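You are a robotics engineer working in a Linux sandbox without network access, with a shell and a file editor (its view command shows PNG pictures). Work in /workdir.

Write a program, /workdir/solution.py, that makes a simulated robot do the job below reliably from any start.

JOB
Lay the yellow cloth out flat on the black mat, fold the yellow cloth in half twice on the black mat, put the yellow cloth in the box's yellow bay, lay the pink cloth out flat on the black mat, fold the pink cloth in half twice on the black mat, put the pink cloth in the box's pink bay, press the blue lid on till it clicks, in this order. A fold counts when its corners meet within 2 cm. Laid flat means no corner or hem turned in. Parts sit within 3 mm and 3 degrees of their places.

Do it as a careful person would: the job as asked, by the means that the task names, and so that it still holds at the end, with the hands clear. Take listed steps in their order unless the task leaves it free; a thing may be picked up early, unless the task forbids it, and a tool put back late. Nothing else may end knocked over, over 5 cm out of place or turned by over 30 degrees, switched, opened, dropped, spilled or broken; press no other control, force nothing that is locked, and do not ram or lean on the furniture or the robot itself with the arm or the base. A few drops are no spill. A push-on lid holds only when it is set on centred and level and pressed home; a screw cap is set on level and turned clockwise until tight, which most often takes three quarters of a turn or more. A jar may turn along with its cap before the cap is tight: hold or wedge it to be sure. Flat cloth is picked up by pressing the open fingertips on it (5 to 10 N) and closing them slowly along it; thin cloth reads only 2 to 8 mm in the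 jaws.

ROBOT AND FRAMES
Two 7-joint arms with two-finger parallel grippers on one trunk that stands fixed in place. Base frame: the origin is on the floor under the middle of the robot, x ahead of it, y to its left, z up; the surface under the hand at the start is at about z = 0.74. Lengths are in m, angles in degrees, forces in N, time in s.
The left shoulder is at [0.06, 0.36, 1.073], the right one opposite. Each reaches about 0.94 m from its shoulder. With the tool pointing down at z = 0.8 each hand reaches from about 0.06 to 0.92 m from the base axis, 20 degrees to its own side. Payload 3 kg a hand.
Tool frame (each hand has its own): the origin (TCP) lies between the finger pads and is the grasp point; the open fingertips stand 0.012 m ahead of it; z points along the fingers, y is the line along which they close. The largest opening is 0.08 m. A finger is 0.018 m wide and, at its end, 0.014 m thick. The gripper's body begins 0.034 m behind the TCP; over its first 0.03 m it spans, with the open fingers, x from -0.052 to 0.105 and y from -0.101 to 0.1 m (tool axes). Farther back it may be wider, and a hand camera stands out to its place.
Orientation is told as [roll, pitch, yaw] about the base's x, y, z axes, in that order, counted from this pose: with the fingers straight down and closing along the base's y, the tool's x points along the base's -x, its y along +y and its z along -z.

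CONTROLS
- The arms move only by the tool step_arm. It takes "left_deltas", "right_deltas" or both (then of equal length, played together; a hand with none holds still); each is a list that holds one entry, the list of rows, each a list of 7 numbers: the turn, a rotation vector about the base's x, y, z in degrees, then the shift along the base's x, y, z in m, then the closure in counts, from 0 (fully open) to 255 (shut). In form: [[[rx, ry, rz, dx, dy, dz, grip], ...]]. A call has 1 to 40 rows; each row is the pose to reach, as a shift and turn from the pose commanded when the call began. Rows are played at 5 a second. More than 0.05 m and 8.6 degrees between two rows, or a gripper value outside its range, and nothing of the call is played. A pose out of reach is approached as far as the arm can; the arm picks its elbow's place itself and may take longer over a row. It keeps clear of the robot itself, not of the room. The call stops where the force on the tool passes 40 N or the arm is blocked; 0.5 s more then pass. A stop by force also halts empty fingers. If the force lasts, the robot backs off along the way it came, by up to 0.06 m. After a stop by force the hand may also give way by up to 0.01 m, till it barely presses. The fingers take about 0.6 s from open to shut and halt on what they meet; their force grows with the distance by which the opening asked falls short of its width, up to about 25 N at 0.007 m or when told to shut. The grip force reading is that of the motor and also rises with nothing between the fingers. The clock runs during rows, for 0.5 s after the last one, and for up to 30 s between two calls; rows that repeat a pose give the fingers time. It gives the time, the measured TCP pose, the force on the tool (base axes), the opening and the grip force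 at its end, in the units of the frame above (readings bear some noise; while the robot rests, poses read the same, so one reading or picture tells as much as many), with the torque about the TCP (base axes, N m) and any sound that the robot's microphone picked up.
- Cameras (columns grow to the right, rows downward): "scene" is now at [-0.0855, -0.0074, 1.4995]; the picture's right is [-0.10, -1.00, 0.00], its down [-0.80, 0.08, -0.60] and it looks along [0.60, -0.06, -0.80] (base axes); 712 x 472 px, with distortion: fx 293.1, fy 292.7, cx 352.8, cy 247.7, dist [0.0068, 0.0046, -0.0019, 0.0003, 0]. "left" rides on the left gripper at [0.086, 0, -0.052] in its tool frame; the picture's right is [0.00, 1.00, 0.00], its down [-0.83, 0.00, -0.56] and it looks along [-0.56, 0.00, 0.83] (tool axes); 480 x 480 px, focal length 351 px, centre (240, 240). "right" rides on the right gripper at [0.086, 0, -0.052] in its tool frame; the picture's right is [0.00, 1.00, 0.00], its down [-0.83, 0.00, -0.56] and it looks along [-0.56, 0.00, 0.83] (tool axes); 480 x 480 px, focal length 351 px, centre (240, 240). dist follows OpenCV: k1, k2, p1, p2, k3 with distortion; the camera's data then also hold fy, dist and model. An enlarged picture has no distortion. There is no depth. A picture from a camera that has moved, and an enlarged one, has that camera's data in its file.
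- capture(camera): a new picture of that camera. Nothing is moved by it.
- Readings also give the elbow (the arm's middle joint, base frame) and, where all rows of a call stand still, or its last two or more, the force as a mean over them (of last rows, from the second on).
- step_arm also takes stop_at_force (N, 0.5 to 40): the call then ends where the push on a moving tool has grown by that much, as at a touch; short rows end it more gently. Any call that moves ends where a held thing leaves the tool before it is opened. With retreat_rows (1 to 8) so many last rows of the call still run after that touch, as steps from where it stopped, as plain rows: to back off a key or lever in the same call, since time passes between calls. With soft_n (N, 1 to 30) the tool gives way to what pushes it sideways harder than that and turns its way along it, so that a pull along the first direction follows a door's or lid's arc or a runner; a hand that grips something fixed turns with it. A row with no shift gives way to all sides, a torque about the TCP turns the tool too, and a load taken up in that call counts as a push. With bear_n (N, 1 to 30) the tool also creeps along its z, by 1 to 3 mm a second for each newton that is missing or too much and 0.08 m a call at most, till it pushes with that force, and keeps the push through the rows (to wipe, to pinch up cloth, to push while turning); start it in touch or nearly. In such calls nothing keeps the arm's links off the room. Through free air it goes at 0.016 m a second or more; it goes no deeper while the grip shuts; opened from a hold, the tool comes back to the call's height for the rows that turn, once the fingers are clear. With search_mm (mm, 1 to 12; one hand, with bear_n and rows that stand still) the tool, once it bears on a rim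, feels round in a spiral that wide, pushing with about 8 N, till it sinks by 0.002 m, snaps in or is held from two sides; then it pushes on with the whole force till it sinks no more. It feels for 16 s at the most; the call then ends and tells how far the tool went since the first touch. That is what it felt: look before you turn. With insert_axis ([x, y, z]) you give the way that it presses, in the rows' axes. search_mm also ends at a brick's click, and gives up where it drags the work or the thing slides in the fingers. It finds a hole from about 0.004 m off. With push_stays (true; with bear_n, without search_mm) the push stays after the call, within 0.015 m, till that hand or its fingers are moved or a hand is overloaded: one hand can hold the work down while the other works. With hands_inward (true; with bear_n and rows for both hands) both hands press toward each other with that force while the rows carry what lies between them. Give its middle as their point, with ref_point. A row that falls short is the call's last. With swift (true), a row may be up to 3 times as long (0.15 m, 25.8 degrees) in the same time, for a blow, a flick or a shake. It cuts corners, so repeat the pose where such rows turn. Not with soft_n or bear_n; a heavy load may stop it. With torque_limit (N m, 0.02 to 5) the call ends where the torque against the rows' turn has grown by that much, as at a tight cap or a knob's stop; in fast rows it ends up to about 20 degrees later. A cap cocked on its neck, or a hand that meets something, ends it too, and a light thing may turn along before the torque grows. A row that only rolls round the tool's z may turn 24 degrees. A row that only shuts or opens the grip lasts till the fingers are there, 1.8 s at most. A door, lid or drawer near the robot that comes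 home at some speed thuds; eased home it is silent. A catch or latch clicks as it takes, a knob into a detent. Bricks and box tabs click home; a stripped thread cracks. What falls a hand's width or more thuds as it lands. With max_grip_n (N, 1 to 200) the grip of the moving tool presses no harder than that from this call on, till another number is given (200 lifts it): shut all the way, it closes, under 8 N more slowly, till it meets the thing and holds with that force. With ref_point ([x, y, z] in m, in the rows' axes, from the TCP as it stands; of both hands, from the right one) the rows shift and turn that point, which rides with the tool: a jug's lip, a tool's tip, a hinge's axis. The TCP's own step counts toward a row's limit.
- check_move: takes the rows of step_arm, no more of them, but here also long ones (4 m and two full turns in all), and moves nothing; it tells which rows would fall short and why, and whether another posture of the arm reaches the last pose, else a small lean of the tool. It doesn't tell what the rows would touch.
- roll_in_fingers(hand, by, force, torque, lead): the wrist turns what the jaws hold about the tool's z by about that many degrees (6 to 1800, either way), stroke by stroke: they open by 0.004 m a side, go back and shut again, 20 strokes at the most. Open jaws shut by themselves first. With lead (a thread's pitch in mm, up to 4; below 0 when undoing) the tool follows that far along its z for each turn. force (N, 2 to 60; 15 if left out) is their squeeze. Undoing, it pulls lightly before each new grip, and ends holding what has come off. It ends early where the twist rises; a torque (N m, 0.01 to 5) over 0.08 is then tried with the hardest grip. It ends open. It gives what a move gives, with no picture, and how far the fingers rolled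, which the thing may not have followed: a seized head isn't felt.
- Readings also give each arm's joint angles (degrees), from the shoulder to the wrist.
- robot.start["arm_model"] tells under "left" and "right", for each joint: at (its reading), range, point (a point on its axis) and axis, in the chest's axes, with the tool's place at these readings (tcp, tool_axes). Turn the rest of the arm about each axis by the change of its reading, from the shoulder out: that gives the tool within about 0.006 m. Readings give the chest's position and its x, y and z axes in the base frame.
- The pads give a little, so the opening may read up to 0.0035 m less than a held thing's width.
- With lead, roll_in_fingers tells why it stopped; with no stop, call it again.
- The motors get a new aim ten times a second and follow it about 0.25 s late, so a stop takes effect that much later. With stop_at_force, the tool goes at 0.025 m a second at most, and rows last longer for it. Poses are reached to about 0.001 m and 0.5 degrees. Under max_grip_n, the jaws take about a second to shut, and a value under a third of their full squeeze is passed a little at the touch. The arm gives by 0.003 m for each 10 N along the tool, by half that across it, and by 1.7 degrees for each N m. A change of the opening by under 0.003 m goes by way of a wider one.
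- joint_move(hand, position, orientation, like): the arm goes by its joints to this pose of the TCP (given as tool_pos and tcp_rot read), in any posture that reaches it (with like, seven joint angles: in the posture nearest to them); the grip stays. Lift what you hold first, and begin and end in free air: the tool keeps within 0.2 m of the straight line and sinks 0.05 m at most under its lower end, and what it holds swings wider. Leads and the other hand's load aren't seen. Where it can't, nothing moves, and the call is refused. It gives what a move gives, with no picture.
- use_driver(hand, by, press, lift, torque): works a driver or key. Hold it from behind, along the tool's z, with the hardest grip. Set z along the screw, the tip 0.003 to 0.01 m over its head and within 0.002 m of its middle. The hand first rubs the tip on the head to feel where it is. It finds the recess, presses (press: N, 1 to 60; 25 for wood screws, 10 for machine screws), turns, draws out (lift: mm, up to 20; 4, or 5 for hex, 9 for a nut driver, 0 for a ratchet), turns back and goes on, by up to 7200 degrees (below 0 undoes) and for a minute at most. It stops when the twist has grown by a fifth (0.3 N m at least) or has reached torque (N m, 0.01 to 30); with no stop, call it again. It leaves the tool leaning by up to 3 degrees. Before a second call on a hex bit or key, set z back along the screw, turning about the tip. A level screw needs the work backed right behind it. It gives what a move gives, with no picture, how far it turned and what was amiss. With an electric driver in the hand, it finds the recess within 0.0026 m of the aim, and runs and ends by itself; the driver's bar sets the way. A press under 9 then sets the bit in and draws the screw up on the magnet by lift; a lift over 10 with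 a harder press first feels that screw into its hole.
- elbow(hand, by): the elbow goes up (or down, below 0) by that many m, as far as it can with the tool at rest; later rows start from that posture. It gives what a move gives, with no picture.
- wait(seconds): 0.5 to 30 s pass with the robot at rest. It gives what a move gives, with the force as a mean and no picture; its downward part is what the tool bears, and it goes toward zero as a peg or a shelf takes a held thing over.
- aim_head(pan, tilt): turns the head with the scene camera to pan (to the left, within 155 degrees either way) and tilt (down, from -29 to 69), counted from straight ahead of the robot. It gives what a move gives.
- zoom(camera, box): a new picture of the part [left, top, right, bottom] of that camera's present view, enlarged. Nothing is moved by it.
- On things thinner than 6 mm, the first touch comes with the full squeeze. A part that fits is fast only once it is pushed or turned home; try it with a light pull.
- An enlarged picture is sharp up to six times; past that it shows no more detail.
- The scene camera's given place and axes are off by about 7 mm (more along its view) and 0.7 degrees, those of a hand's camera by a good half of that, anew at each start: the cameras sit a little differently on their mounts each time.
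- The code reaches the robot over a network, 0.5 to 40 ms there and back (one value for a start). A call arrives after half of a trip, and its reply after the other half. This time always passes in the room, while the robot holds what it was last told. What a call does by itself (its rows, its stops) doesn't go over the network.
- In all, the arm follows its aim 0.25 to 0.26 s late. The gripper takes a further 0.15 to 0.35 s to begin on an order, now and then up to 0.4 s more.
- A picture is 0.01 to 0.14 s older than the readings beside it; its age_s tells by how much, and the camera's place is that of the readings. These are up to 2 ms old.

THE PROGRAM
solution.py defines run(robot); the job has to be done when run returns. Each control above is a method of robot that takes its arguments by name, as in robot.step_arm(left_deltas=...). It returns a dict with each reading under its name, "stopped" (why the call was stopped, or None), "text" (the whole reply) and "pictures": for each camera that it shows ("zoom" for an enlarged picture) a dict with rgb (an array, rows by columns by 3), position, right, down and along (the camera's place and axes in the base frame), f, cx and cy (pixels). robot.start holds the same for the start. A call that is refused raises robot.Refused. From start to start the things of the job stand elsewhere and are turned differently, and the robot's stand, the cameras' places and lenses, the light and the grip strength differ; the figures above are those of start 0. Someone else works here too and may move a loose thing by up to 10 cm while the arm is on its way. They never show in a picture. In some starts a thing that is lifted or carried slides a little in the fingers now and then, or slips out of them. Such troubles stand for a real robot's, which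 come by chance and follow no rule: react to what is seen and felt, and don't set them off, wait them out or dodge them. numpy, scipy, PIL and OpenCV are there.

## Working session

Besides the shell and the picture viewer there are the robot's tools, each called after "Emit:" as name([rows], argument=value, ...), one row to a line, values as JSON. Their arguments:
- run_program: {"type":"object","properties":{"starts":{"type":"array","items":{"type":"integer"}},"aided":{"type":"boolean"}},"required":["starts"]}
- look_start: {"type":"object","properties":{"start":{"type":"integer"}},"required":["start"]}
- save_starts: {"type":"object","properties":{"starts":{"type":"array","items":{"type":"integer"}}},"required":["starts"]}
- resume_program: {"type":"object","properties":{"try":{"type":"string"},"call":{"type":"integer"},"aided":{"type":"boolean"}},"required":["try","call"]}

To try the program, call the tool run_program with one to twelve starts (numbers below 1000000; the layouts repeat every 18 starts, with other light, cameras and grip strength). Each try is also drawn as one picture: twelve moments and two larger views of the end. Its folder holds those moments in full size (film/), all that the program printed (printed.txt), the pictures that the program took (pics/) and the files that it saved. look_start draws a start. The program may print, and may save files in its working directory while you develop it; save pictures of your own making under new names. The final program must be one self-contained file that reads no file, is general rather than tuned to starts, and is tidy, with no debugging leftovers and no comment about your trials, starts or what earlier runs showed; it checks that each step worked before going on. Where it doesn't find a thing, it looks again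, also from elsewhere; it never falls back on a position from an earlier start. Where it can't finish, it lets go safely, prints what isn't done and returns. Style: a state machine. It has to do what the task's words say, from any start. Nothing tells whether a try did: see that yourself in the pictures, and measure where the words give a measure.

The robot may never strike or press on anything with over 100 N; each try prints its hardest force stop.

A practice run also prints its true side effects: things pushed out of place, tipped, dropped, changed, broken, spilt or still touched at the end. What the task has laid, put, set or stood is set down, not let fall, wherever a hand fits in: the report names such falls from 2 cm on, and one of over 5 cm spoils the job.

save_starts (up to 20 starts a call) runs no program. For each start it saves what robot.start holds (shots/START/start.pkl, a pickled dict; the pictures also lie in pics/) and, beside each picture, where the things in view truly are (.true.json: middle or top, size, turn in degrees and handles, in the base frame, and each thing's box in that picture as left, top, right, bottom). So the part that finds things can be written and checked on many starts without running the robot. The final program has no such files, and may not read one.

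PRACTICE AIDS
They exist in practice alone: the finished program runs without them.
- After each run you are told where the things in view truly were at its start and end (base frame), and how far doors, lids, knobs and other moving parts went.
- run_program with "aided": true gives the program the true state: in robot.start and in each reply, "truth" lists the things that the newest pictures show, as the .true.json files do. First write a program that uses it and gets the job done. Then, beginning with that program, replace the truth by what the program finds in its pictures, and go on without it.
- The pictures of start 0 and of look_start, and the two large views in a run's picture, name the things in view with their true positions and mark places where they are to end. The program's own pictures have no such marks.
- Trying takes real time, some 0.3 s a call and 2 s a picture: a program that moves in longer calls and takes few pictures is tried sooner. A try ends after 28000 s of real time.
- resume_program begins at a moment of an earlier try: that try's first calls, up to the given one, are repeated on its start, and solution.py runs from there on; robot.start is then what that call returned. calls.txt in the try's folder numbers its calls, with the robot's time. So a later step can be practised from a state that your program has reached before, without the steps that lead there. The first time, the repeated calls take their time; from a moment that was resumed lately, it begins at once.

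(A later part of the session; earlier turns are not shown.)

```bash
cd /workdir/dev; cat p2_cloth.py p3_box.py
```

```text
# ---------------------------------------------------------------- seeing a cloth

WEAVE_PERIOD = 0.0033
PINCH_GAP = 0.038
STRADDLE_GAP = 0.056
HEM_FINGER = 0.036


def cloth_mask(view, colour, cell):
    """The cloth in a picture whose pixels are `cell` wide; thin marks of its colour are left out."""
    mask = colour_mask(view.rgb, colour)
    cores = blobs(opened(mask, max(2, round(0.011 / cell))))
    if not cores:
        return None
    chroma = np.ptp(cv2.GaussianBlur(view.rgb, (3, 3), 0), axis=2)
    reach = max(2, round(0.002 / cell))
    rim = cv2.erode(mask.astype(np.uint8), disc(reach)) == 0
    mask &= ~(rim & (chroma < 0.45 * cv2.dilate(chroma, disc(reach))))
    return max(blobs(opened(mask, 1), cores[0].sum() // 2) or cores, key=lambda blob: (blob & cores[0]).sum())


def spot_cloth(view, colour):
    """Roughly where a cloth lies, or None."""
    grid = Grid((0.55, 0.05), 0.6, 0.003)
    found = blobs(opened(colour_mask(view.from_above(grid, TABLE_Z + 0.012), colour), 4), 400)
    return grid.cells(found[0]).mean(0) if found else None


def outline(mask, grid, spacing=0.001):
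    """The mask's outer edge as evenly spaced points, anticlockwise seen from above."""
    edge = max(cv2.findContours(mask.astype(np.uint8), cv2.RETR_EXTERNAL, cv2.CHAIN_APPROX_NONE)[0], key=len)
    points = ndimage.gaussian_filter1d(grid.xy(edge[:, 0]), 1.0, axis=0, mode="wrap")
    if cross(points, np.roll(points, -1, 0)).sum() < 0:
        points = points[::-1]
    points = np.vstack([points, points[:1]])
    length = np.concatenate([[0], np.cumsum(np.linalg.norm(np.diff(points, axis=0), axis=1))])
    at = np.arange(0, length[-1], spacing)
    return np.column_stack([np.interp(at, length, points[:, k]) for k in range(2)])


def inner_angles(points, arm):
    """The angle inside an anticlockwise outline at each point, between chords `arm` points long."""
    ahead, behind = np.roll(points, -arm, 0) - points, np.roll(points, arm, 0) - points
    return np.degrees(np.arctan2(cross(ahead, behind), (ahead * behind).sum(1))) % 360


def fit_line(points):
    """Middle, direction (from first to last point) and scatter of the best line through the points."""
    middle = points.mean(0)
    _, spread, axes = np.linalg.svd(points - middle, full_matrices=False)
    return middle, axes[0] * np.sign(axes[0] @ (points[-1] - points[0])), spread[1] / math.sqrt(len(points))


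def weave_field(grey, core, cell):
    """The threads' direction at every second pixel of a map, as a complex number of four times its heading."""
    mean = cv2.GaussianBlur(grey * core, (0, 0), 3) / (cv2.GaussianBlur(core, (0, 0), 3) + 1e-6)
    fine = np.clip(grey - mean, -0.06, 0.06) * core
    x = np.arange(-16, 17) * cell
    bell = np.exp(-0.5 * (x / 0.003) ** 2)
    total, moment = 1e-12, 0.0
    for angle in np.radians(np.arange(0, 180, 15)):
        down, right = (bell * np.exp(2j * np.pi * x * c / WEAVE_PERIOD) for c in (np.cos(angle), np.sin(angle)))
        rr, ii, ri, ir = (cv2.sepFilter2D(fine, -1, a, b)[::2, ::2] for a, b in (
            (right.real, down.real), (right.imag, down.imag), (right.real, down.imag), (right.imag, down.real)))
        power = cv2.GaussianBlur((rr - ii) ** 2 + (ri + ir) ** 2, (0, 0), 3) ** 2
        total, moment = total + power, moment - power * np.exp(4j * angle)
    return moment / total


class Rim:
    """The cloth's outline in one view. Hems run with the weave and stay bright; folds are shaded."""

    HEIGHT = 0.005

    def __init__(self, view, mask, grid):
        z = MAT_Z + self.HEIGHT
        self.view = view
        self.inside = view.from_above(grid, z, mask) > 127
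        self.grey = np.log(view.from_above(grid, z).astype(np.float32).sum(2) + 10)
        self.depth = cv2.distanceTransform(self.inside.astype(np.uint8), cv2.DIST_L2, 3) * grid.cell
        self.field = weave_field(self.grey, (self.depth > 0.0013).astype(np.float32), grid.cell)
        self.points = outline(self.inside, grid)
        self.sharpness = inner_angles(self.points, 5)
        tangent = np.roll(self.points, -6, 0) - np.roll(self.points, 6, 0)
        self.course = np.arctan2(tangent[:, 1], tangent[:, 0])
        inward = np.column_stack([-np.sin(self.course), np.cos(self.course)])
        at = np.clip(grid.pixels(self.points + 0.005 * inward), 0, grid.size - 1).astype(int) // 2
        self.weave = self.field[at[:, 1], at[:, 0]]
        deep, shallow = (np.mean([grid.read(self.grey, self.points + d * inward) for d in depths], 0)
                         for depths in ((0.006, 0.007, 0.008, 0.009), (0.0013, 0.0018, 0.0023)))
        self.shade = np.clip((ndimage.gaussian_filter1d(deep - shallow, 3, mode="wrap") - 0.02) / 0.08, 0, 1)

    def index_of(self, tip):
        seen = self.view.raised(tip.xy, MAT_Z + tip.height, MAT_Z + self.HEIGHT)
        return int(np.argmin(np.linalg.norm(self.points - seen, axis=1) * 12000 + self.sharpness))

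    def agreement(self, part, course):
        """1 where the weave runs along the course, -1 where it runs on the bias."""
        return float((self.weave[part] * np.exp(-4j * course)).real.mean())

    def corner_signs(self, tip):
        """Angle and bluntness of a tip, and the lesser agreement and greater shade of its two edges."""
        k = self.index_of(tip)
        arms = [(k + sense * np.arange(26)) % len(self.points) for sense in (1, -1)]
        ahead, behind = (heading(fit_line(self.points[arm[2:]])[1]) for arm in arms)
        (first, u, _), (second, v, _) = (fit_line(self.points[arm[3:13]]) for arm in arms)
        bluntness = 0.005
        if abs(cross(u, v)) > 0.2:
            meeting = first + u * cross(second - first, v) / cross(u, v)
            bluntness = min(np.linalg.norm(self.points - meeting, axis=1).min(), bluntness)
        agreement = min(self.agreement(arm[6:], math.radians(c)) for arm, c in zip(arms, (ahead, behind)))
        return (behind - ahead) % 360, bluntness, agreement, max(self.shade[arm[9:]].mean() for arm in arms)

    def edge_signs(self, a, b):
        """Length, agreement with the weave, shade and bulge of the outline from tip a anticlockwise to tip b."""
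        first, last = self.index_of(a), self.index_of(b)
        part = (first + np.arange(max((last - first) % len(self.points), 40))) % len(self.points)
        chord = unit(b.xy - a.xy)
        bulge = np.abs(cross(chord, self.points[part] - self.points[first])).max()
        length = np.linalg.norm(np.diff(self.points[np.append(part[::20], last)], axis=0), axis=1).sum()
        part = part[15:-15]
        return (length, self.agreement(part, math.radians(heading(chord))), self.agreement(part, self.course[part]),
                self.shade[part].mean(), bulge)


class Tip:
    """A point where the cloth's outline juts out: a real corner, or merely the end of a fold."""

    def __init__(self, xy, height):
        self.xy, self.height = xy, height
        self.out = None
        self.belief = 0.0


class Ear:
    """A corner that is turned in: where it belongs, how far short it falls, and the ways its two hems run."""

    def __init__(self, corner, depth, wavier, straighter):
        self.corner, self.depth, self.hems = corner, depth, (wavier, straighter)
        self.out = -unit(wavier + straighter)


class Grip:
    """A place to pinch: the fingertips either press on the cloth or stand on both sides of it."""

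    def __init__(self, xy, yaw=0.0, cost=0.0, pressed=True):
        self.xy, self.yaw, self.cost, self.pressed = xy, yaw, cost, pressed
        self.gap = PINCH_GAP if pressed else STRADDLE_GAP


class Sight:
    """A cloth as two views from different places show it."""

    def __init__(self, views, colour):
        self.views, self.colour = views, colour
        self.masks, seen = [], []
        for view in views:
            mask = cloth_mask(view, colour, (view.eye[2] - MAT_Z) / view.focal[0])
            self.masks.append(mask.astype(np.uint8) * 255)
            seen.append(view.on_plane(np.argwhere(mask)[::50, ::-1], MAT_Z))
        low, high = np.vstack(seen).min(0), np.vstack(seen).max(0)
        self.grid = Grid((low + high) / 2, min(max(high - low) / 2, 0.35) + 0.02, 0.0005)
        self.cover = np.any([self.slice(self.grid, h) for h in (0.001, 0.004, 0.008, 0.012, 0.017, 0.023)], 0)
        self.footprint = self.slice(self.grid, 0.002)
        self.area = self.footprint.sum() * self.grid.cell ** 2
        self.cells = self.grid.cells(self.cover)[::7]
        self.centre = self.cells.mean(0)

    def slice(self, grid, height):
        """Where both views allow cloth at this height over the mat."""
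        first, second = (v.from_above(grid, MAT_Z + height, m) > 127 for v, m in zip(self.views, self.masks))
        return first & second

    def clutter(self):
        """Points on the other coloured things that lie near the cloth."""
        grid = Grid(self.centre, 0.26, 0.004)
        foreign = True
        for view, mask in zip(self.views, self.masks):
            rgb = view.from_above(grid, MAT_Z + 0.005)
            coloured = np.ptp(rgb, axis=2) > np.maximum(0.28 * rgb.max(2), 30)
            foreign = foreign & coloured & (view.from_above(grid, MAT_Z + 0.005, mask) == 0)
        return grid.cells(opened(foreign, 3))

    def locate(self, view, xy):
        """The tip that one view shows at xy, at the height where it best fits the other view."""
        heights = np.arange(0.0, 0.05, 0.0007)
        places = [view.raised(xy, MAT_Z + Rim.HEIGHT, MAT_Z + height) for height in heights]
        misfits = []
        for place, height in zip(places, heights):
            grid = Grid(place, 0.007, 0.0005)
            first, second = (v.from_above(grid, MAT_Z + height, m) for v, m in zip(self.views, self.masks))
            misfits.append(cv2.absdiff(first, second).mean() / 255 + 0.5 * height)
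        best = int(np.argmin(misfits))
        return Tip(places[best], heights[best])

    def rims(self):
        return [Rim(view, mask, self.grid) for view, mask in zip(self.views, self.masks)]

    def tips(self):
        found = []
        for rim in self.rims:
            fine = (rim.sharpness + inner_angles(rim.points, 14)) / 2
            for angles, apart in ((fine, 0.015), (inner_angles(rim.points, 30), 0.03)):
                peaks = (angles == ndimage.minimum_filter1d(angles, 21, mode="wrap")) & (angles < 150)
                found += [(apart, angles[k], rim.view, rim.points[k]) for k in np.flatnonzero(peaks)]
        tips = []
        for apart, _, view, xy in sorted(found, key=lambda f: f[:2]):
            tip = self.locate(view, xy)
            near = self.cells[np.linalg.norm(self.cells - tip.xy, axis=1) < 0.03]
            if len(near) and all(dist(tip.xy, other.xy) > apart for other in tips):
                tip.out = unit(tip.xy - near.mean(0))
                tip.belief = corner_belief(*np.mean([rim.corner_signs(tip) for rim in self.rims], 0))
                tips.append(tip)
        return tips

    def grip_at(self, tip, yaw):
        """The best place near a tip for a hand with this yaw, or None."""
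        along, across = np.meshgrid(*[np.arange(-100, 101) * 0.001] * 2)
        points = tip.xy + along[..., None] * direction(yaw) + across[..., None] * direction(yaw + 90)
        cloth = self.grid.read(self.cover, points).astype(np.float32)
        reach = np.hypot(along, across)

        def under_fingers(gap, grow):
            share = cv2.blur(cloth, (19 + 2 * grow, 15 + 2 * grow))
            return [np.roll(share, sense * round(gap * 500 + 7), 0) for sense in (1, -1)]

        support = np.minimum(*under_fingers(PINCH_GAP, 0))
        pressing = np.where(support > 0.55, reach / 0.03 + 0.4 - 1.2 * np.minimum(support, 0.75), 9.0)
        between = cv2.blur(cloth, (19, round(STRADDLE_GAP * 1000))) * STRADDLE_GAP
        free = (np.maximum(*under_fingers(STRADDLE_GAP, 2)) < 0.01) & (between > 0.009)
        offset = np.linalg.norm(points - tip.xy + 0.02 * tip.out, axis=2)
        straddling = np.where(free, 0.6 + offset / 0.012 + abs(cross(direction(yaw), tip.out)), 9.0)
        costs = np.minimum(pressing, straddling)
        best = np.unravel_index(np.argmin(costs), costs.shape)
        if costs[best] > 1.6:
            return None
        return Grip(points[best], yaw, float(costs[best]), bool(pressing[best] <= straddling[best]))

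    def rectangle(self):
        return Rectangle.around(self.edge)

    def edge(self):
        return outline(self.footprint, self.grid)

    def corners_by(self, yaw):
        """The tips at the outline's corners, anticlockwise from the far left of one who faces `yaw`."""
        return [min(self.tips, key=lambda tip: dist(tip.xy, c)) for c in Rectangle.around(self.edge, yaw).corners()]

    def edge_toward(self, place, course):
        """Where a line from a place on the cloth meets its outline."""
        offsets = self.edge - place
        return self.edge[np.argmin(np.abs(cross(course, offsets)) + (offsets @ course < 0))]

    def side_middles(self, yaw):
        """The middles of the outline's left and right side, for one who faces `yaw`."""
        corners = [tip.xy for tip in self.corners_by(yaw)]
        sides = [((a + b) / 2, -perp(unit(b - a))) for a, b in (corners[:2], corners[2:])]
        return [self.edge_toward(middle - 0.04 * out, out) for middle, out in sides]

    def worst_corner(self):
        """The corner of a nearly square outline that falls shortest of where its two hems would meet."""
        frame, ears = self.rectangle, []
        for signs in itertools.product((1, -1), (1, -1)):
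            inset = frame.size / 2 - frame.local(self.edge) * signs
            hems = [self.edge[(inset[:, k] < 0.035) & (np.abs(inset[:, 1 - k] - 0.11) < 0.06)] for k in range(2)]
            if min(map(len, hems)) > 50:
                (first, u, _), (second, v, _) = sorted(map(fit_line, hems), key=lambda line: -line[2])
                corner = first + u * cross(second - first, v) / cross(u, v)
                ears.append(Ear(corner, nearest(corner[None], self.edge), unit(first - corner), unit(second - corner)))
        return max(ears, key=lambda ear: ear.depth, default=None)

    def flanks(self):
        """The middles of the outline's two long sides, as tips."""
        frame = self.rectangle
        tips = []
        for out in frame.axes[np.argmin(frame.size)] * [[1], [-1]]:
            tips.append(Tip(self.edge_toward(self.centre, out), 0.0))
            tips[-1].out = out
        return tips

    def edges(self):
        """Pairs of tips, anticlockwise, each with how much it looks like a whole hem."""
        for a, b in itertools.permutations(self.tips, 2):
            if 0.11 < dist(a.xy, b.xy) < 0.3:
                signs = np.mean([rim.edge_signs(a, b) for rim in self.rims], 0)
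                yield hem_belief(*signs) * (0.6 + 0.4 * a.belief) * (0.6 + 0.4 * b.belief), a, b


def bared_hem(view, colour, hem, inward):
    """The middle of a strip's upper hem near `hem`, the way inward from it, and how far the lower hem juts out."""
    depths, places = np.arange(-0.012, 0.03, 0.0002), np.arange(-0.05, 0.05, 0.0005)
    rgb = view.sample(hem + places[:, None, None] * perp(inward) + depths[None, :, None] * inward, MAT_Z + 0.002)
    cloth = colour_mask(rgb, colour)
    edge = ndimage.median_filter(np.argmax(ndimage.uniform_filter1d(cloth * 1.0, 5, axis=1) > 0.5, axis=1), 9)
    grey = ndimage.gaussian_filter(np.log(rgb.sum(2) + 10.0), (1.5, 0.8))
    dip = np.roll(grey, -4, 1) - grey - 0.4 * np.maximum(grey - np.roll(grey, 3, 1), 0)
    beyond = np.arange(len(depths)) - edge[:, None]
    gain = np.select([(beyond < 0) | (beyond > 125), beyond <= 6], [-1.0, 0.09], np.clip(dip, -0.1, 0.2))
    totals = [gain[0]]
    for row in gain[1:]:
        totals.append(row + np.maximum(totals[-1], ndimage.maximum_filter1d(totals[-1], 3) - 0.03))
    line = [int(np.argmax(totals[-1]))]
    for total in totals[-2::-1]:
        k = line[-1]
        line.append(max((k, max(k - 1, 0), min(k + 1, len(total) - 1)), key=lambda j: total[j] - 0.03 * (j != k)))
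    line = np.array(line[::-1])
    trace("hem", rgb, edge, line, gain[np.arange(len(line)), line].mean())  # DEV
    spots = {place: np.abs(places - place) < 0.012 for place in (-HEM_FINGER, HEM_FINGER)}
    ends = [hem + place * perp(inward) + inward * depths[line][near].mean() for place, near in spots.items()]
    bared = np.array([(depths[line] - depths[edge])[near].mean() for near in spots.values()])
    return (ends[0] + ends[1]) / 2, -perp(unit(ends[1] - ends[0])), bared


def corner_belief(angle, bluntness, agreement, shade):
    score = 0.5 - max(abs(angle - 90) - 8, 0) / 12 - (bluntness - 0.001) / 0.0007 + 2.5 * agreement - 2.0 * shade
    return 1 / (1 + math.exp(-score))


def hem_belief(length, along_chord, along_rim, shade, bulge):
    return float(np.interp(length, [0.10, 0.15, 0.23, 0.275, 0.32], [0.2, 0.55, 1.0, 1.0, 0.0])
                 * np.interp(0.6 * along_chord + 0.4 * along_rim, [-0.5, 0.0, 0.8], [0.0, 0.3, 1.0])
                 * (1 - 0.5 * shade) * np.interp(bulge, [0.02, 0.07], [1.0, 0.0]))


def hem_left_lying(view, colour):
    """Whether a close view of the shut fingertips shows a hem that runs straight past them, not in between them."""
    rgb = cv2.GaussianBlur(view.rgb, (5, 5), 0)
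    chroma = np.ptp(rgb, axis=2) * colour_mask(rgb, colour)
    cloth = chroma > 0.5 * np.median(chroma[chroma > 0] if chroma.any() else 0)
    edge = np.where(cloth.any(0), cloth.argmax(0) / len(cloth), 1.0)
    reach = len(edge) // 8
    dips = edge[reach:-reach] - np.maximum(edge[:-2 * reach], edge[2 * reach:])
    trace("cusp", dips[2 * reach:-2 * reach].max())  # DEV
    return dips[2 * reach:-2 * reach].max() < 0.025


# ---------------------------------------------------------------- seeing the box and the lid

BAY_PLACE = {"yellow": -0.0875, "pink": 0.0875}
BAY_SIZE = 0.167
FRAME_SIZE = 0.146
PLATE_Z = 0.749
HOME_PLATE_Z = 0.783
LID_SIGHT_Z = 0.765


def bay_of(box, colour):
    return Rectangle(box.at([BAY_PLACE[colour], 0.0]), box.yaw, (BAY_SIZE, BAY_SIZE))


def spot_box(view):
    """Roughly where the yellow and the pink frame on the box's floor are, or None."""
    grid, stencil = Grid((0.55, -0.15), 0.55, 0.004), Grid((0, 0), 0.202, 0.004)
    rgb = view.from_above(grid, FLOOR_Z)
    masks = {colour: colour_mask(rgb, colour, 0.6).astype(np.float32) for colour in BAY_PLACE}
    best, found = 0.4, None
    for yaw in range(-180, 180, 5):
        scores = []
        for colour, mask in masks.items():
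            beyond = bay_of(Rectangle((0, 0), yaw, BOX_SIZE), colour).outside(stencil.points) + (BAY_SIZE - FRAME_SIZE) / 2
            frame, wall = (beyond < 0) & (beyond > -0.014), (beyond > 0.004) & (beyond < 0.02)
            scores.append(cv2.filter2D(mask, -1, (frame / frame.sum() - wall / wall.sum()).astype(np.float32)))
        score = np.sqrt(np.prod(np.maximum(scores, 0), 0))
        if score.max() > best:
            best, found = score.max(), Rectangle(grid.cells(score == score.max())[0], yaw, BOX_SIZE)
    trace("spot", float(best))  # DEV
    return found


def spot_lid(view):
    """Roughly where the deep blue lid lies, or None."""
    grid = Grid((0.55, -0.25), 0.55, 0.003)
    hsv = cv2.cvtColor(cv2.GaussianBlur(view.from_above(grid, LID_SIGHT_Z), (5, 5), 0), cv2.COLOR_RGB2HSV_FULL)
    hue = hsv[..., 0] * 360.0 / 256
    for least in (210, 207, 213, 204, 216, 200, 220):
        for blob in blobs(opened(closed((hue > least) & (hue < 245) & (hsv[..., 1] > 100), 1), 5), 4500):
            lid = Rectangle.around(grid.cells(blob))
            if lid.size[0] < lid.size[1]:
                lid = Rectangle(lid.centre, wrap(lid.yaw + 90, 180), lid.size[::-1])
            if np.abs(lid.size - BOX_SIZE).max() < 0.04:
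                return Rectangle(lid.centre, lid.yaw, BOX_SIZE)
    return None


class Lid(Rectangle):
    """The lid's outline, at the height where it has its true size."""

    SKIRT = 0.003

    def __init__(self, view, seen):
        self.edge_z = view.eye[2] - (view.eye[2] - LID_SIGHT_Z) * sum(BOX_SIZE) / seen.size.sum()
        self.plate_z = self.edge_z + self.SKIRT
        super().__init__(view.raised(seen.centre, LID_SIGHT_Z, self.edge_z), wrap(seen.yaw, 180), BOX_SIZE)

    def still_there(self, view):
        """Whether a close view shows its long sides and its far end where they were."""
        half, offsets = self.size / 2, np.linspace(-0.012, 0.012, 49)
        sides = [[(x, sense * (half[1] + d)) for d in offsets] for sense in (1, -1) for x in (0.1, 0.12, 0.14)]
        end = [[(half[0] + d, y) for d in offsets] for y in (-0.04, 0.0, 0.04)]
        steps = end_of_blue(view.sample(self.at(sides + end), self.plate_z).astype(float))
        errors = np.where(steps.max(1) > 0.08, np.abs(offsets[steps.argmax(1)]), 1.0)
        trace("lies_at", steps.max(1), offsets[steps.argmax(1)]); trace("save", "hover", dict(whole=view))  # DEV
        return np.median(errors.reshape(3, 3), axis=1).max() < 0.006


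def lies_in_bay(view, bay, colour):
    """Whether a view from above shows a cloth that fills its bay's frame and keeps within the bay's walls."""
    grid = Grid(bay.centre, 0.16, 0.001)
    beyond = bay.outside(grid.points)
    low, high = (colour_mask(view.from_above(grid, z), colour) for z in (FLOOR_Z + 0.006, RIM_Z))
    cloth = [blob for blob in blobs(opened(high, 2), 400) if (blob & (beyond < 0)).any()]
    trace("bay", low[beyond < -0.028].mean(), [beyond[blob].max() for blob in cloth])  # DEV
    return low[beyond < -0.028].mean() > 0.8 and all(beyond[blob].max() < 0.003 for blob in cloth)


def bright_line(profiles):
    grey = ndimage.gaussian_filter1d(np.log(profiles.sum(2) + 10), 3.0, axis=1)
    return grey - np.maximum(np.roll(grey, 16, 1), np.roll(grey, -16, 1))


def end_of_blue(profiles):
    blueness = np.log(profiles[..., 2] + 10) - np.log(profiles[..., :2].mean(2) + 10)
    return -8 * ndimage.gaussian_filter1d(blueness, 3.0, axis=1, order=1)


def fit_outline(view, guess, z, strength, reaches):
    """The rectangle at height z on whose sides `strength` peaks, or None if too little of it shows."""
    shape = guess
    for reach in reaches:
        offsets = np.arange(-reach - 0.005, reach + 0.005, 0.00025)
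        points, sides = [], []
        for side in range(4):
            out = direction(shape.yaw + 90 * side)
            along = np.linspace(-0.44, 0.44, 24) * shape.size[1 - side % 2]
            rows = (shape.centre + out * (shape.size[side % 2] / 2 + offsets)[None, :, None]
                    + perp(out) * along[:, None, None])
            profiles = np.mean([view.sample(rows + perp(out) * s, z) for s in (-0.002, 0.0, 0.002)], 0)
            for row, peaks in zip(rows[:, 20:-20], strength(profiles)[:, 20:-20]):
                if peaks.max() > 0.02:
                    points.append(row[np.argmax(peaks)])
                    sides.append(side)
        points, sides = np.reshape(points, (-1, 2)), np.array(sides, int)

        def misfit(x):
            local = Rectangle(x[:2], math.degrees(x[2]), x[3:]).local(points)[np.arange(len(sides)), sides % 2]
            return np.concatenate([np.where(sides < 2, local, -local) - x[3 + sides % 2] / 2,
                                   (x[3:] - guess.size) / 10]) / 0.0005

        x = np.array([*shape.centre, math.radians(shape.yaw), *shape.size])
        for loss in ("soft_l1", "cauchy"):
            x = optimize.least_squares(misfit, x, loss=loss, x_scale=0.001).x
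        shape = Rectangle(x[:2], math.degrees(x[2]), x[3:])
    fitting = np.bincount(sides[np.abs(misfit(x)[:-2]) < 2], minlength=4)
    trace("outline", shape.centre, shape.yaw, shape.size, fitting)  # DEV
    return shape if fitting.min() >= 6 else None
```

```bash
cd /workdir/dev; cat p4_plan.py; cat xt.py; cat log.sh show.sh last.sh; cat e47.py
```

```text
# ---------------------------------------------------------------- where the hands can go

PINCH_Z = MAT_Z + TIP
FULL_STRETCH = 0.712
OWN_SIDE = 0.22
TRAIL = 0.26
SLIDE_LEAN = 15
TRAILER = 0.08
STOW_HEIGHTS = ((-0.22, 0.015), (-0.17, 0.035), (-0.12, 0.07), (-0.06, 0.07), (-0.015, 0.06), (0.022, 0.045), (0.04, 0.028))
BODY = np.array([[x, y, -0.045] for x in (-0.05, 0.0, 0.032) for y in np.linspace(-0.098, 0.098, 15)]
                + [[x, y, -0.045] for x in np.linspace(0.04, 0.105, 5) for y in (-0.018, 0.018)])


def leaned(p, toward, degrees):
    """The pose with its fingers tipped toward a level direction, about the tool point."""
    lean = Rotation.from_rotvec(np.array([toward[1], -toward[0], 0.0]) * degrees, degrees=True)
    angles = (lean * Rotation.from_euler("xyz", p[3:], degrees=True)).as_euler("xyz", degrees=True)
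    return np.array([*p[:3], angles[0], angles[1], wrap(angles[2], about=p[5])])


def trailing(xy, yaw, forward, lean):
    """A pose on the mat whose fingers trail behind the hand, so that they slide forward without digging in."""
    return leaned(pose(xy, PINCH_Z + 0.014 * math.sin(math.radians(lean)), yaw), -forward, lean)


def above(p, height):
    return p + [0, 0, height, 0, 0, 0]


def drawn_back(p, distance):
    """The pose, moved back along its fingers."""
    return np.array([*placed(p, [0, 0, -distance]), *p[3:]])


def within_reach(hand, p):
    """The pose, tipped outward as far as the arm needs to get there."""
    outward = unit(p[:2] - SHOULDER[hand][:2])
    for degrees in range(0, 40, 3):
        tipped = leaned(p, outward, degrees)
        if stretch_of_arm(hand, tipped) < FULL_STRETCH - 0.015:
            break
    return tipped


def can_reach(hand, p):
    turn = SIDE[hand] * (p[5] - heading(p[:2] - SHOULDER[hand][:2]))
    return -195 < turn < 105 and 0.24 < stretch_of_arm(hand, p) < FULL_STRETCH


def vantage(hand, eye, target, yaw=0.0):
    """The pose that aims the hand's camera at a target from `eye`, or from as near to there as the arm gets."""
    back = np.append(unit(SHOULDER[hand][:2] - eye[:2]), 0.0)
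    for distance in np.arange(0, 0.3, 0.01):
        p = aimed(eye + back * distance, target, yaw)
        if stretch_of_arm(hand, p) < FULL_STRETCH - 0.015:
            break
    return p


def placed(p, points):
    """Points given in the tool's frame, in the base frame."""
    return p[:3] + np.asarray(points) @ tool_axes(p).T


def nearest(a, b):
    return float(np.linalg.norm(a[:, None] - b[None], axis=2).min())


def hands_clear(poses):
    """Whether the two grippers, wrists and forearms stay apart at these poses."""
    def forearm(hand):
        wrist = placed(poses[hand], [0, 0, -0.2])[:2]
        return wrist + np.linspace(0, 0.3, 12)[:, None] * unit(SHOULDER[hand][:2] - wrist)

    return (nearest(*(placed(poses[h], BODY)[:, :2] for h in HANDS)) > 0.014
            and nearest(*map(forearm, HANDS)) > 0.15)


def stages_clear(stages, count=6):
    """Whether both hands can pass from each stage (a pose for each hand) to the next."""
    return all(hands_clear({h: a[h] + (b[h] - a[h]) * share for h in HANDS})
               for a, b in zip(stages, stages[1:]) for share in np.linspace(0, 1, count + 1)[1:])


def ways_of(stages):
    return {h: [stage[h] for stage in stages] for h in stages[0]}


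def parked(hand):
    return pose((0.45, SIDE[hand] * 0.48), 1.08)


def route(now, goals):
    """Stages that take the hands to their goals without their meeting."""
    def spaced(poses, gap):
        line = unit(poses["left"][:2] - poses["right"][:2])
        return {h: within_reach(h, pose(p[:2] + SIDE[h] * gap * unit(line + [0, 1]), max(p[2], 0.9), p[5]))
                for h, p in poses.items()}

    for stages in ([], [spaced(goals, 0.06)], [spaced(now, 0.06)], [spaced(now, 0.07), spaced(goals, 0.07)]):
        if stages_clear([now, *stages, goals], 10):
            return [*stages, goals]
    return [spaced(now, 0.14), spaced(goals, 0.14), goals]


class Pair:
    """Both hands holding a cloth between them; each is turned by its own angle from facing the other."""

    def __init__(self, grips, turns=None, lean=0.0):
        line = grips["left"].xy - grips["right"].xy
        self.grips = grips
        self.centre = (grips["left"].xy + grips["right"].xy) / 2
        self.yaw = wrap(heading(line) - 90)
        self.span = float(np.linalg.norm(line))
        self.turns = turns or {h: 0.0 for h in HANDS}
        self.lean = lean

    def at(self, centre, yaw, height):
        """The hands' poses with their middle at `centre` and their fingertips so high over the mat."""
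        poses = {}
        for h in HANDS:
            out = SIDE[h] * direction(yaw + 90)
            z = PINCH_Z + height + 0.008 * math.sin(math.radians(self.lean))
            p = leaned(pose(centre + out * self.span / 2, z, yaw - SIDE[h] * 90 + self.turns[h]), -out, self.lean)
            poses[h] = within_reach(h, p) if height > 0 else p
        return poses

    def pinches(self):
        return self.at(self.centre, self.yaw, 0.0)

    def swing(self, centre, yaw, heights):
        """Stages that carry the cloth from where it was pinched to a new place and heading."""
        count = max(2, math.ceil(abs(yaw - self.yaw) / 20))
        return [self.at(self.centre + (centre - self.centre) * k, self.yaw + (yaw - self.yaw) * k,
                        np.interp(k, [0, 0.5], heights)) for k in np.linspace(0, 1, count + 1)]


class Table:
    """What stands on the table, and the moves that it leaves room for."""

    def __init__(self, mat, box):
        self.mat, self.box = mat, box
        self.clutter = np.zeros((0, 2))

    def has_room(self, hand, p, gap):
        """Whether the hand reaches this low pose and keeps off the box and other things."""
        half = gap / 2 + 0.028
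        fingers = placed(p, [[x, y, 0] for x in (-0.012, 0.012) for y in np.linspace(-half, half, 5)])[:, :2]
        body = placed(p, BODY + [0, 0, 0.011])
        low = body[body[:, 2] < RIM_Z + 0.005, :2]
        return (can_reach(hand, p) and self.box.outside(np.vstack([fingers, low])).min() > 0.008
                and (not len(self.clutter) or nearest(fingers, self.clutter) > 0.004))

    def suits(self, poses):
        """Whether both hands, shut, have room at these low poses."""
        return hands_clear(poses) and all(self.has_room(h, poses[h], 0.0) for h in HANDS)

    def plan_trail(self, hand, yaw, out):
        """Where one hand, which holds a tip that points `out`, trails the cloth across the mat: (cost, hang, laid)."""
        options = []
        for course, shift in itertools.product((50, 230, 130, 310), (0.0, 0.025, 0.05)):
            way = direction(course)
            middle = self.mat.centre + shift * unit(SHOULDER[hand][:2] - self.mat.centre)
            last_yaw = wrap(yaw + course - heading(out), about=-SIDE[hand] * 45)
            laid = pose(middle + 0.135 * way, PINCH_Z + 0.006, last_yaw)
            hang = within_reach(hand, pose(middle - 0.225 * way, 1.09, last_yaw))
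            if (self.has_room(hand, laid, OPEN / 2) and can_reach(hand, hang)
                    and all(SIDE[hand] * p[1] > -OWN_SIDE for p in (hang, laid))):
                options.append((shift * 5 + 0.3 * (course % 180 > 90) + abs(last_yaw - yaw) / 600, hang, laid))
        return min(options, key=lambda option: option[0], default=None)

    def plan_drag(self, sight, tip):
        """The hand and the grip with which to lift the cloth by a tip."""
        options = []
        for hand, swerve, flip in itertools.product(HANDS, (0, -25, 25, -50, 50), (0, 180)):
            yaw = wrap(heading(tip.out) + flip + swerve, about=-SIDE[hand] * 45)
            grip = SIDE[hand] * tip.xy[1] > -OWN_SIDE and sight.grip_at(tip, yaw)
            if grip and self.has_room(hand, pose(grip.xy, PINCH_Z, yaw), grip.gap):
                trail = self.plan_trail(hand, yaw, tip.out)
                if trail:
                    options.append((grip.cost + trail[0] + abs(yaw) / 600, hand, grip))
        return min(options, key=lambda option: option[0])[1:] if options else None

    def landing_for(self, pair, way):
        """Where the pair ends when it trails the cloth along the mat, toward (-1) or away from (1) the robot."""
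        left = max(pair.span - 0.24, 0.0) / 2
        for lead in np.arange(0.12 if pair.span < 0.25 else 0.05, 0.03, -0.015):
            end = self.mat.at([way * lead, left])
            if all(self.has_room(h, p, PINCH_GAP) for h, p in
                   pair.at(end + way * direction(self.mat.yaw) * 0.012, self.mat.yaw, 0.0).items()):
                return end
        return None

    def plan_slide(self, sight, a, b):
        """Both hands press on the corners a and b and draw the cloth along: (first poses, last poses), or None."""
        along = unit(b.xy - a.xy)
        forward = -perp(along)
        spots = [a.xy + 0.015 * along - 0.02 * forward, b.xy - 0.015 * along - 0.02 * forward]
        course = wrap(self.mat.yaw, 90, heading(forward))
        middle = (spots[0] + spots[1]) / 2
        ahead, aside = direction(course), direction(course + 90)
        room = CLOTH_SIZE / 2 - 0.008 - (middle - self.mat.centre) @ ahead
        lengths = np.arange(np.clip(room, 0.03, 0.1), 0.015, -0.01)
        for lean, length in sorted(itertools.product((SLIDE_LEAN, 8, 0), lengths), key=lambda c: -c[0] - 400 * c[1]):
            drift = np.clip((self.mat.centre - middle) @ aside, -length / 3, length / 3)
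            turn = np.clip(course - heading(forward), -length * 200, length * 200)
            reach = direction(heading(along) + turn) * (dist(*spots) / 2 + 0.003)
            ends = [middle + ahead * length + aside * drift + sense * reach for sense in (-1, 1)]
            for order in ((0, 1), (1, 0)):
                yaw = wrap(heading(spots[order[0]] - spots[order[1]]) - 90)
                first, last = ({h: trailing(places[k], yaw + turned - SIDE[h] * 90, forward, lean)
                                for h, k in zip(HANDS, order)} for places, turned in ((spots, 0), (ends, turn)))
                if abs(yaw) < 100 and self.suits(first) and self.suits(last):
                    return first, last
        return None

    def plan_stroke(self, ear, along, inward):
        """One hand holds a hem down while the other strokes it out over the ear: (first poses, last poses), or None."""
        pin = ear.corner + 0.225 * along + 0.015 * inward
        start, end = (ear.corner + a * along + b * inward for a, b in ((0.05, 0.015), (-0.004, 0.009)))
        for lean, (stroker, holder) in itertools.product((SLIDE_LEAN, 8, 0), (HANDS, HANDS[::-1])):
            yaw = wrap(heading(-SIDE[stroker] * along) - 90)
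            first, last = ({stroker: trailing(place, yaw - SIDE[stroker] * 90, -along, lean),
                            holder: pose(pin, PINCH_Z, yaw - SIDE[holder] * 90)} for place in (start, end))
            if abs(yaw) < 100 and self.suits(first) and self.suits(last):
                return first, last
        return None

    def plan_parting(self, place, axis, shift, gap):
        """The hand and pose with which the shut fingers press on a place and part along an axis, or None."""
        options = []
        for hand, flip in itertools.product(HANDS, (90, -90)):
            p = pose(place, PINCH_Z + 0.002, wrap(heading(axis) + flip, about=-SIDE[hand] * 45))
            if SIDE[hand] * place[1] > -OWN_SIDE and self.has_room(hand, p + [*shift, 0, 0, 0, 0], gap):
                options.append((dist(place, SHOULDER[hand][:2]) + abs(p[5]) / 300, hand, p))
        return min(options, key=lambda option: option[0])[1:] if options else None

    def plan_spread(self, sight, a, b):
        """Both hands lift the cloth by two tips and lay it down stretched: (cost, pair, way)."""
        best = None
        for tips in (dict(zip(HANDS, (a, b))), dict(zip(HANDS, (b, a)))):
            yaw = wrap(heading(tips["left"].xy - tips["right"].xy) - 90)
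            if abs(yaw) > 100:
                continue
            way = 1.0 if direction(yaw) @ (a.xy - sight.centre) > 0 else -1.0
            choices = {h: [] for h in HANDS}
            for h, turn in itertools.product(HANDS, (0, -20, 20, -40, 40, -65, 65, -90, 90)):
                grip_yaw = yaw - SIDE[h] * 90 + turn
                grip = sight.grip_at(tips[h], grip_yaw)
                if grip and self.has_room(h, pose(grip.xy, PINCH_Z, grip_yaw), grip.gap):
                    choices[h].append((grip.cost + math.sqrt(abs(turn) / 120), grip))
            for left, right in sorted(itertools.product(*choices.values()), key=lambda c: c[0][0] + c[1][0]):
                cost = left[0] + right[0] + abs(yaw) / 100
                if best and cost >= best[0]:
                    break
                pair = Pair({"left": left[1], "right": right[1]})
                pair.turns = {h: pair.grips[h].yaw - pair.yaw + SIDE[h] * 90 for h in HANDS}
                end = self.landing_for(pair, way) if hands_clear(pair.pinches()) else None
                if end is not None:
                    hang = end - TRAIL * way * direction(self.mat.yaw)
                    stages = pair.swing(hang, self.mat.yaw, (0.1, 0.27))
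                    if stages_clear(stages, 1) and all(can_reach(h, s[h]) for s in stages for h in HANDS):
                        best = (cost, pair, way)
        return best

    def plan_stow(self, held, out, colour):
        """Poses that tow a packet, held by its side that faces `out`, squarely over the box's wall into its bay."""
        bay, course = bay_of(self.box, colour), -self.box.axes[1]
        course = course * np.sign(course @ (bay.centre - self.mat.centre))
        tail, facing, poses = held[:2] - TRAILER * out, heading(out), []
        while not poses or along < STOW_HEIGHTS[-1][0]:
            target = bay.centre + course * ((tail - bay.centre) @ course + 0.045)
            swerve = wrap(heading(target - tail) - facing)
            facing += np.clip(swerve, -8, 8)
            tail = tail + direction(facing) * np.interp(abs(swerve), [8, 30], [0.015, 0.003])
            place = tail + TRAILER * direction(facing)
            along = (place - bay.centre) @ course
            place = place - course * max(along - STOW_HEIGHTS[-1][0], 0.0)
            poses.append(pose(place, FLOOR_Z + TIP + np.interp(along, *zip(*STOW_HEIGHTS)), held[5] + facing - heading(out)))
        return poses + [poses[-1] + [*(0.003 * course), -0.016, 0, 0, 0]]

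S1 = {'error': {'scene': [0.00363, -0.00203, -0.00473, 0.00492, -0.01028, -0.00313], 'left': [0.00041, 0.00279, 0.00433, -0.00357, -0.00256, 0.0067], 'right': [-0.00196, 0.0035, -0.00182, -0.00126, 0.0037, -0.00985]}, 'mat': [0.544, 0.0705, 0.31], 'box': [0.555, -0.205, 0.0]}
S0 = {'error': {'scene': [-0.0063, -0.00619, -0.00329, 0.01815, 0.00926, 0.01978], 'left': [-0.00043, -0.00214, 0.00124, -0.00494, -0.00038, -0.00154], 'right': [-0.0039, -0.0004, 0.00313, -0.00106, 0.00121, 0.0051]}, 'mat': [0.4454, 0.0194, -0.48], 'box': [0.455, -0.254, -0.49]}
S4 = {'error': {'scene': [0.00132, -0.00994, -0.00424, -0.0001, -0.00843, -0.00048], 'left': [0.00081, 0.00146, -6e-05, -0.00612, 0.00415, -0.00239], 'right': [-0.00317, -0.0028, 0.00219, 0.00191, 0.00336, 0.0007]}, 'mat': [0.6454, 0.069, 0.14], 'box': [0.655, -0.2058, 0.13]}
_W = [0]
def resume(robot, state, cloths):
    job = Job(robot); w = job.worker
    w.eyes.error = {k: np.array(v) for k, v in state["error"].items()}
    w.table = Table(Rectangle(state["mat"][:2], state["mat"][2], (MAT_SIZE, MAT_SIZE)), Rectangle(state["box"][:2], state["box"][2], BOX_SIZE))
    job.cloths = list(cloths)
    return job, w
def own(w, h, n=""):
    _W[0] += 1; _write("%02d_w%02d%s" % (_N[0], _W[0], n), w.eyes.capture(h).rgb)
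def near_view(w, target, z=0.76, half=0.1):
    if not hasattr(w, "scene"): w.scene = w.eyes.capture("scene")
    _W[0] += 1; _write("%02d_w%02d" % (_N[0], _W[0]), w.eyes.zoom_on(w.scene, with_height(Rectangle(target, 0, (2 * half, 2 * half)).corners(), z)).rgb)
def side_view(w, c, az, h="left", elev=25, d=0.2, half=0.075, z=0.748):
    eye = np.array([*(c + direction(az) * d * math.cos(math.radians(elev))), z + d * math.sin(math.radians(elev))])
    w.pictures_from({h: aimed(eye, [*c, z], wrap(az + 180, 360, -SIDE[h] * 45))})
    v = w.eyes.capture(h); v = w.eyes.zoom_on(v, with_height(np.array([c + perp(direction(az)) * half, c - perp(direction(az)) * half]), z))
    _W[0] += 1; _write("%02d_w%02d" % (_N[0], _W[0]), v.rgb[::-1, ::-1][120:360])
def tips_pic(w, n=""):
    _W[0] += 1; _write("%02d_w%02d%s" % (_N[0], _W[0], n), w.eyes.zoom("left", [150, 270, 330, 450]).rgb[:330])
def land(w, job, lean=22, back=0.10, tilt=0, views=True):
    arms = w.arms
    pair = Pair({h: Grip(arms.aim[h][:2]) for h in HANDS}, lean=lean)
    half = CLOTH_SIZE / 2; yaw = SECOND_FOLD_YAW; forward = direction(yaw); centre = w.table.mat.centre + [0.01, 0.0]
    w.carry([pair.at(pair.centre, pair.yaw, half + 0.015)], step=0.03); own(w, "left"); print("hang", [arms.width(h) for h in HANDS])
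    start = centre - forward * (half / 2 + back)
    w.carry(pair.swing(start, yaw, (half + 0.015,) * 2)[1:], rest=3)
    w.carry([{h: leaned(p, -forward, tilt) for h, p in pair.at(centre + forward * (half / 2 - a), yaw, z).items()} for a, z in ((0.055, 0.03), (0.02, 0.018), (0.006, 0.008))], step=0.025)
    own(w, "left")
    arms.set_gap({h: 0.03 for h in HANDS}); own(w, "left")
    arms.move({h: [arms.shifted(h, *(forward * 0.012), 0.012), arms.shifted(h, *(forward * 0.02), 0.08)] for h in HANDS})
    s = job.look(); trace("shape", "packet", s); print("call", w.arms.reply["time_s"])
    r = Rectangle.around(s.edge, SECOND_FOLD_YAW)
    if views: side_view(w, r.at([0, 0.06]), 45)
S22 = {'error': {'scene': [0.00276, -0.00661, 0.00235, 0.00537, -0.01363, -0.00023], 'left': [-0.00129, -0.00264, -0.00228, 0.00718, 0.00467, 0.0002], 'right': [0.00151, 0.00296, 0.00188, -0.00629, 0.0021, 0.00442]}, 'mat': [0.6464, 0.0703, -0.04], 'box': [0.6562, -0.2044, -0.02]}
S18 = {'error': {'scene': [0.00395, -0.00605, 0.00611, 0.0057, 0.00589, 0.00324], 'left': [0.00132, -0.00105, -0.00889, -0.00033, -0.00198, 0.00732], 'right': [-0.00033, 0.00215, 0.00392, -0.00254, 0.00328, 0.00505]}, 'mat': [0.4444, 0.0204, -0.15], 'box': [0.4543, -0.2541, -0.18]}
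#!/bin/bash
grep -v '^   \. \|^saved\|RESTORE\|^ *\.$\|^ *$\|^spot\|^calib\|^outline\|^span\|^lifted\|^widths+\|^lies_at' $1/printed.txt | sed -E 's/STATE flatten [0-9]+ t/F/; s/STATE //; s/ +area 0\.0([0-9]{3}) \[([0-9. ]+)\] yaw.*fill ([0-9.]+) at.*/a\1/; s/flat\? stray, sides, skew/f?/; s/widths/w/; s/0\.00?//g' | cut -c1-${2:-70} | tr '\n' ';' | tr -s ' ' | cut -c1-${3:-5000}; echo
grep 'STOP\|out of reach' $1/printed.txt | grep -v 'as much as\|has grown\|passed its limit at [1-6] N\|passed its limit at 1.5' | sed 's/the readings are.*//; s/approached as far as the arm can//; s/g[0-9]* //g; s/stopped in//; s/the force on the tool passed its limit//' | cut -c1-230 | head -${4:-6}
#!/bin/bash
# show.sh cols h [dir] [exclude regex]
d=${3:-$(ls -d ../runs/* | tail -1)}; echo $d; ./log.sh $d; python3 mont.py $1 $2 $(ls -tr $d/*.jpg | grep -v "${4:-_hem}"); date
#!/bin/bash
# last.sh n cols h
rm -f m.png; F=""; for d in $(ls -d ../runs/* | tail -$1); do ./log.sh $d; grep '^ *area' $d/printed.txt | tail -1; F="$F $(ls -tr $d/*.jpg)"; done; python3 mont.py $2 $3 $F; date
VAR = [[(0.036, 0.007, 3.5), (0.030, 0.007, 3.5), (0.036, 0.004, 2), (0.036, 0.010, 5), (0.030, 0.005, 2), (0.033, 0.007, 3.5)]]
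def run(robot):
    global parked
    job, w = resume(robot, S1, ["pink"]); k = variant(); arms = w.arms; old = parked
    for n, (reach, clear, lean) in enumerate(VAR[k]):
        s = job.look()
        r = Rectangle.around(s.edge, SECOND_FOLD_YAW); out = r.axes[0]
        c = r.centre + perp(out) * (0.0, 0.006, -0.006)[n % 3]
        near = s.edge_toward(c, out); yaw = wrap(heading(out) + 90, 180)
        parked = lambda h: watch(w, near - out * 0.02, elev=20) if h == "left" else old(h)
        print("T", reach, clear, lean)
        scoop2(w, near, out, yaw, reach, lean, clear=clear); snap(w, x=(130, 350))
        held = arms.aim["right"]
        arms.move({"right": above(held, 0.03)}, rest=1); snap(w, x=(130, 350)); print("lifted", arms.width("right"))
        arms.move({"right": held + [*(out * reach * 0.8), 0.012, 0, 0, 0]})
        arms.set_gap({"right": 0.04}); arms.move({"right": arms.shifted("right", dz=0.06)}); snap(w, x=(130, 350))
        parked = old
```

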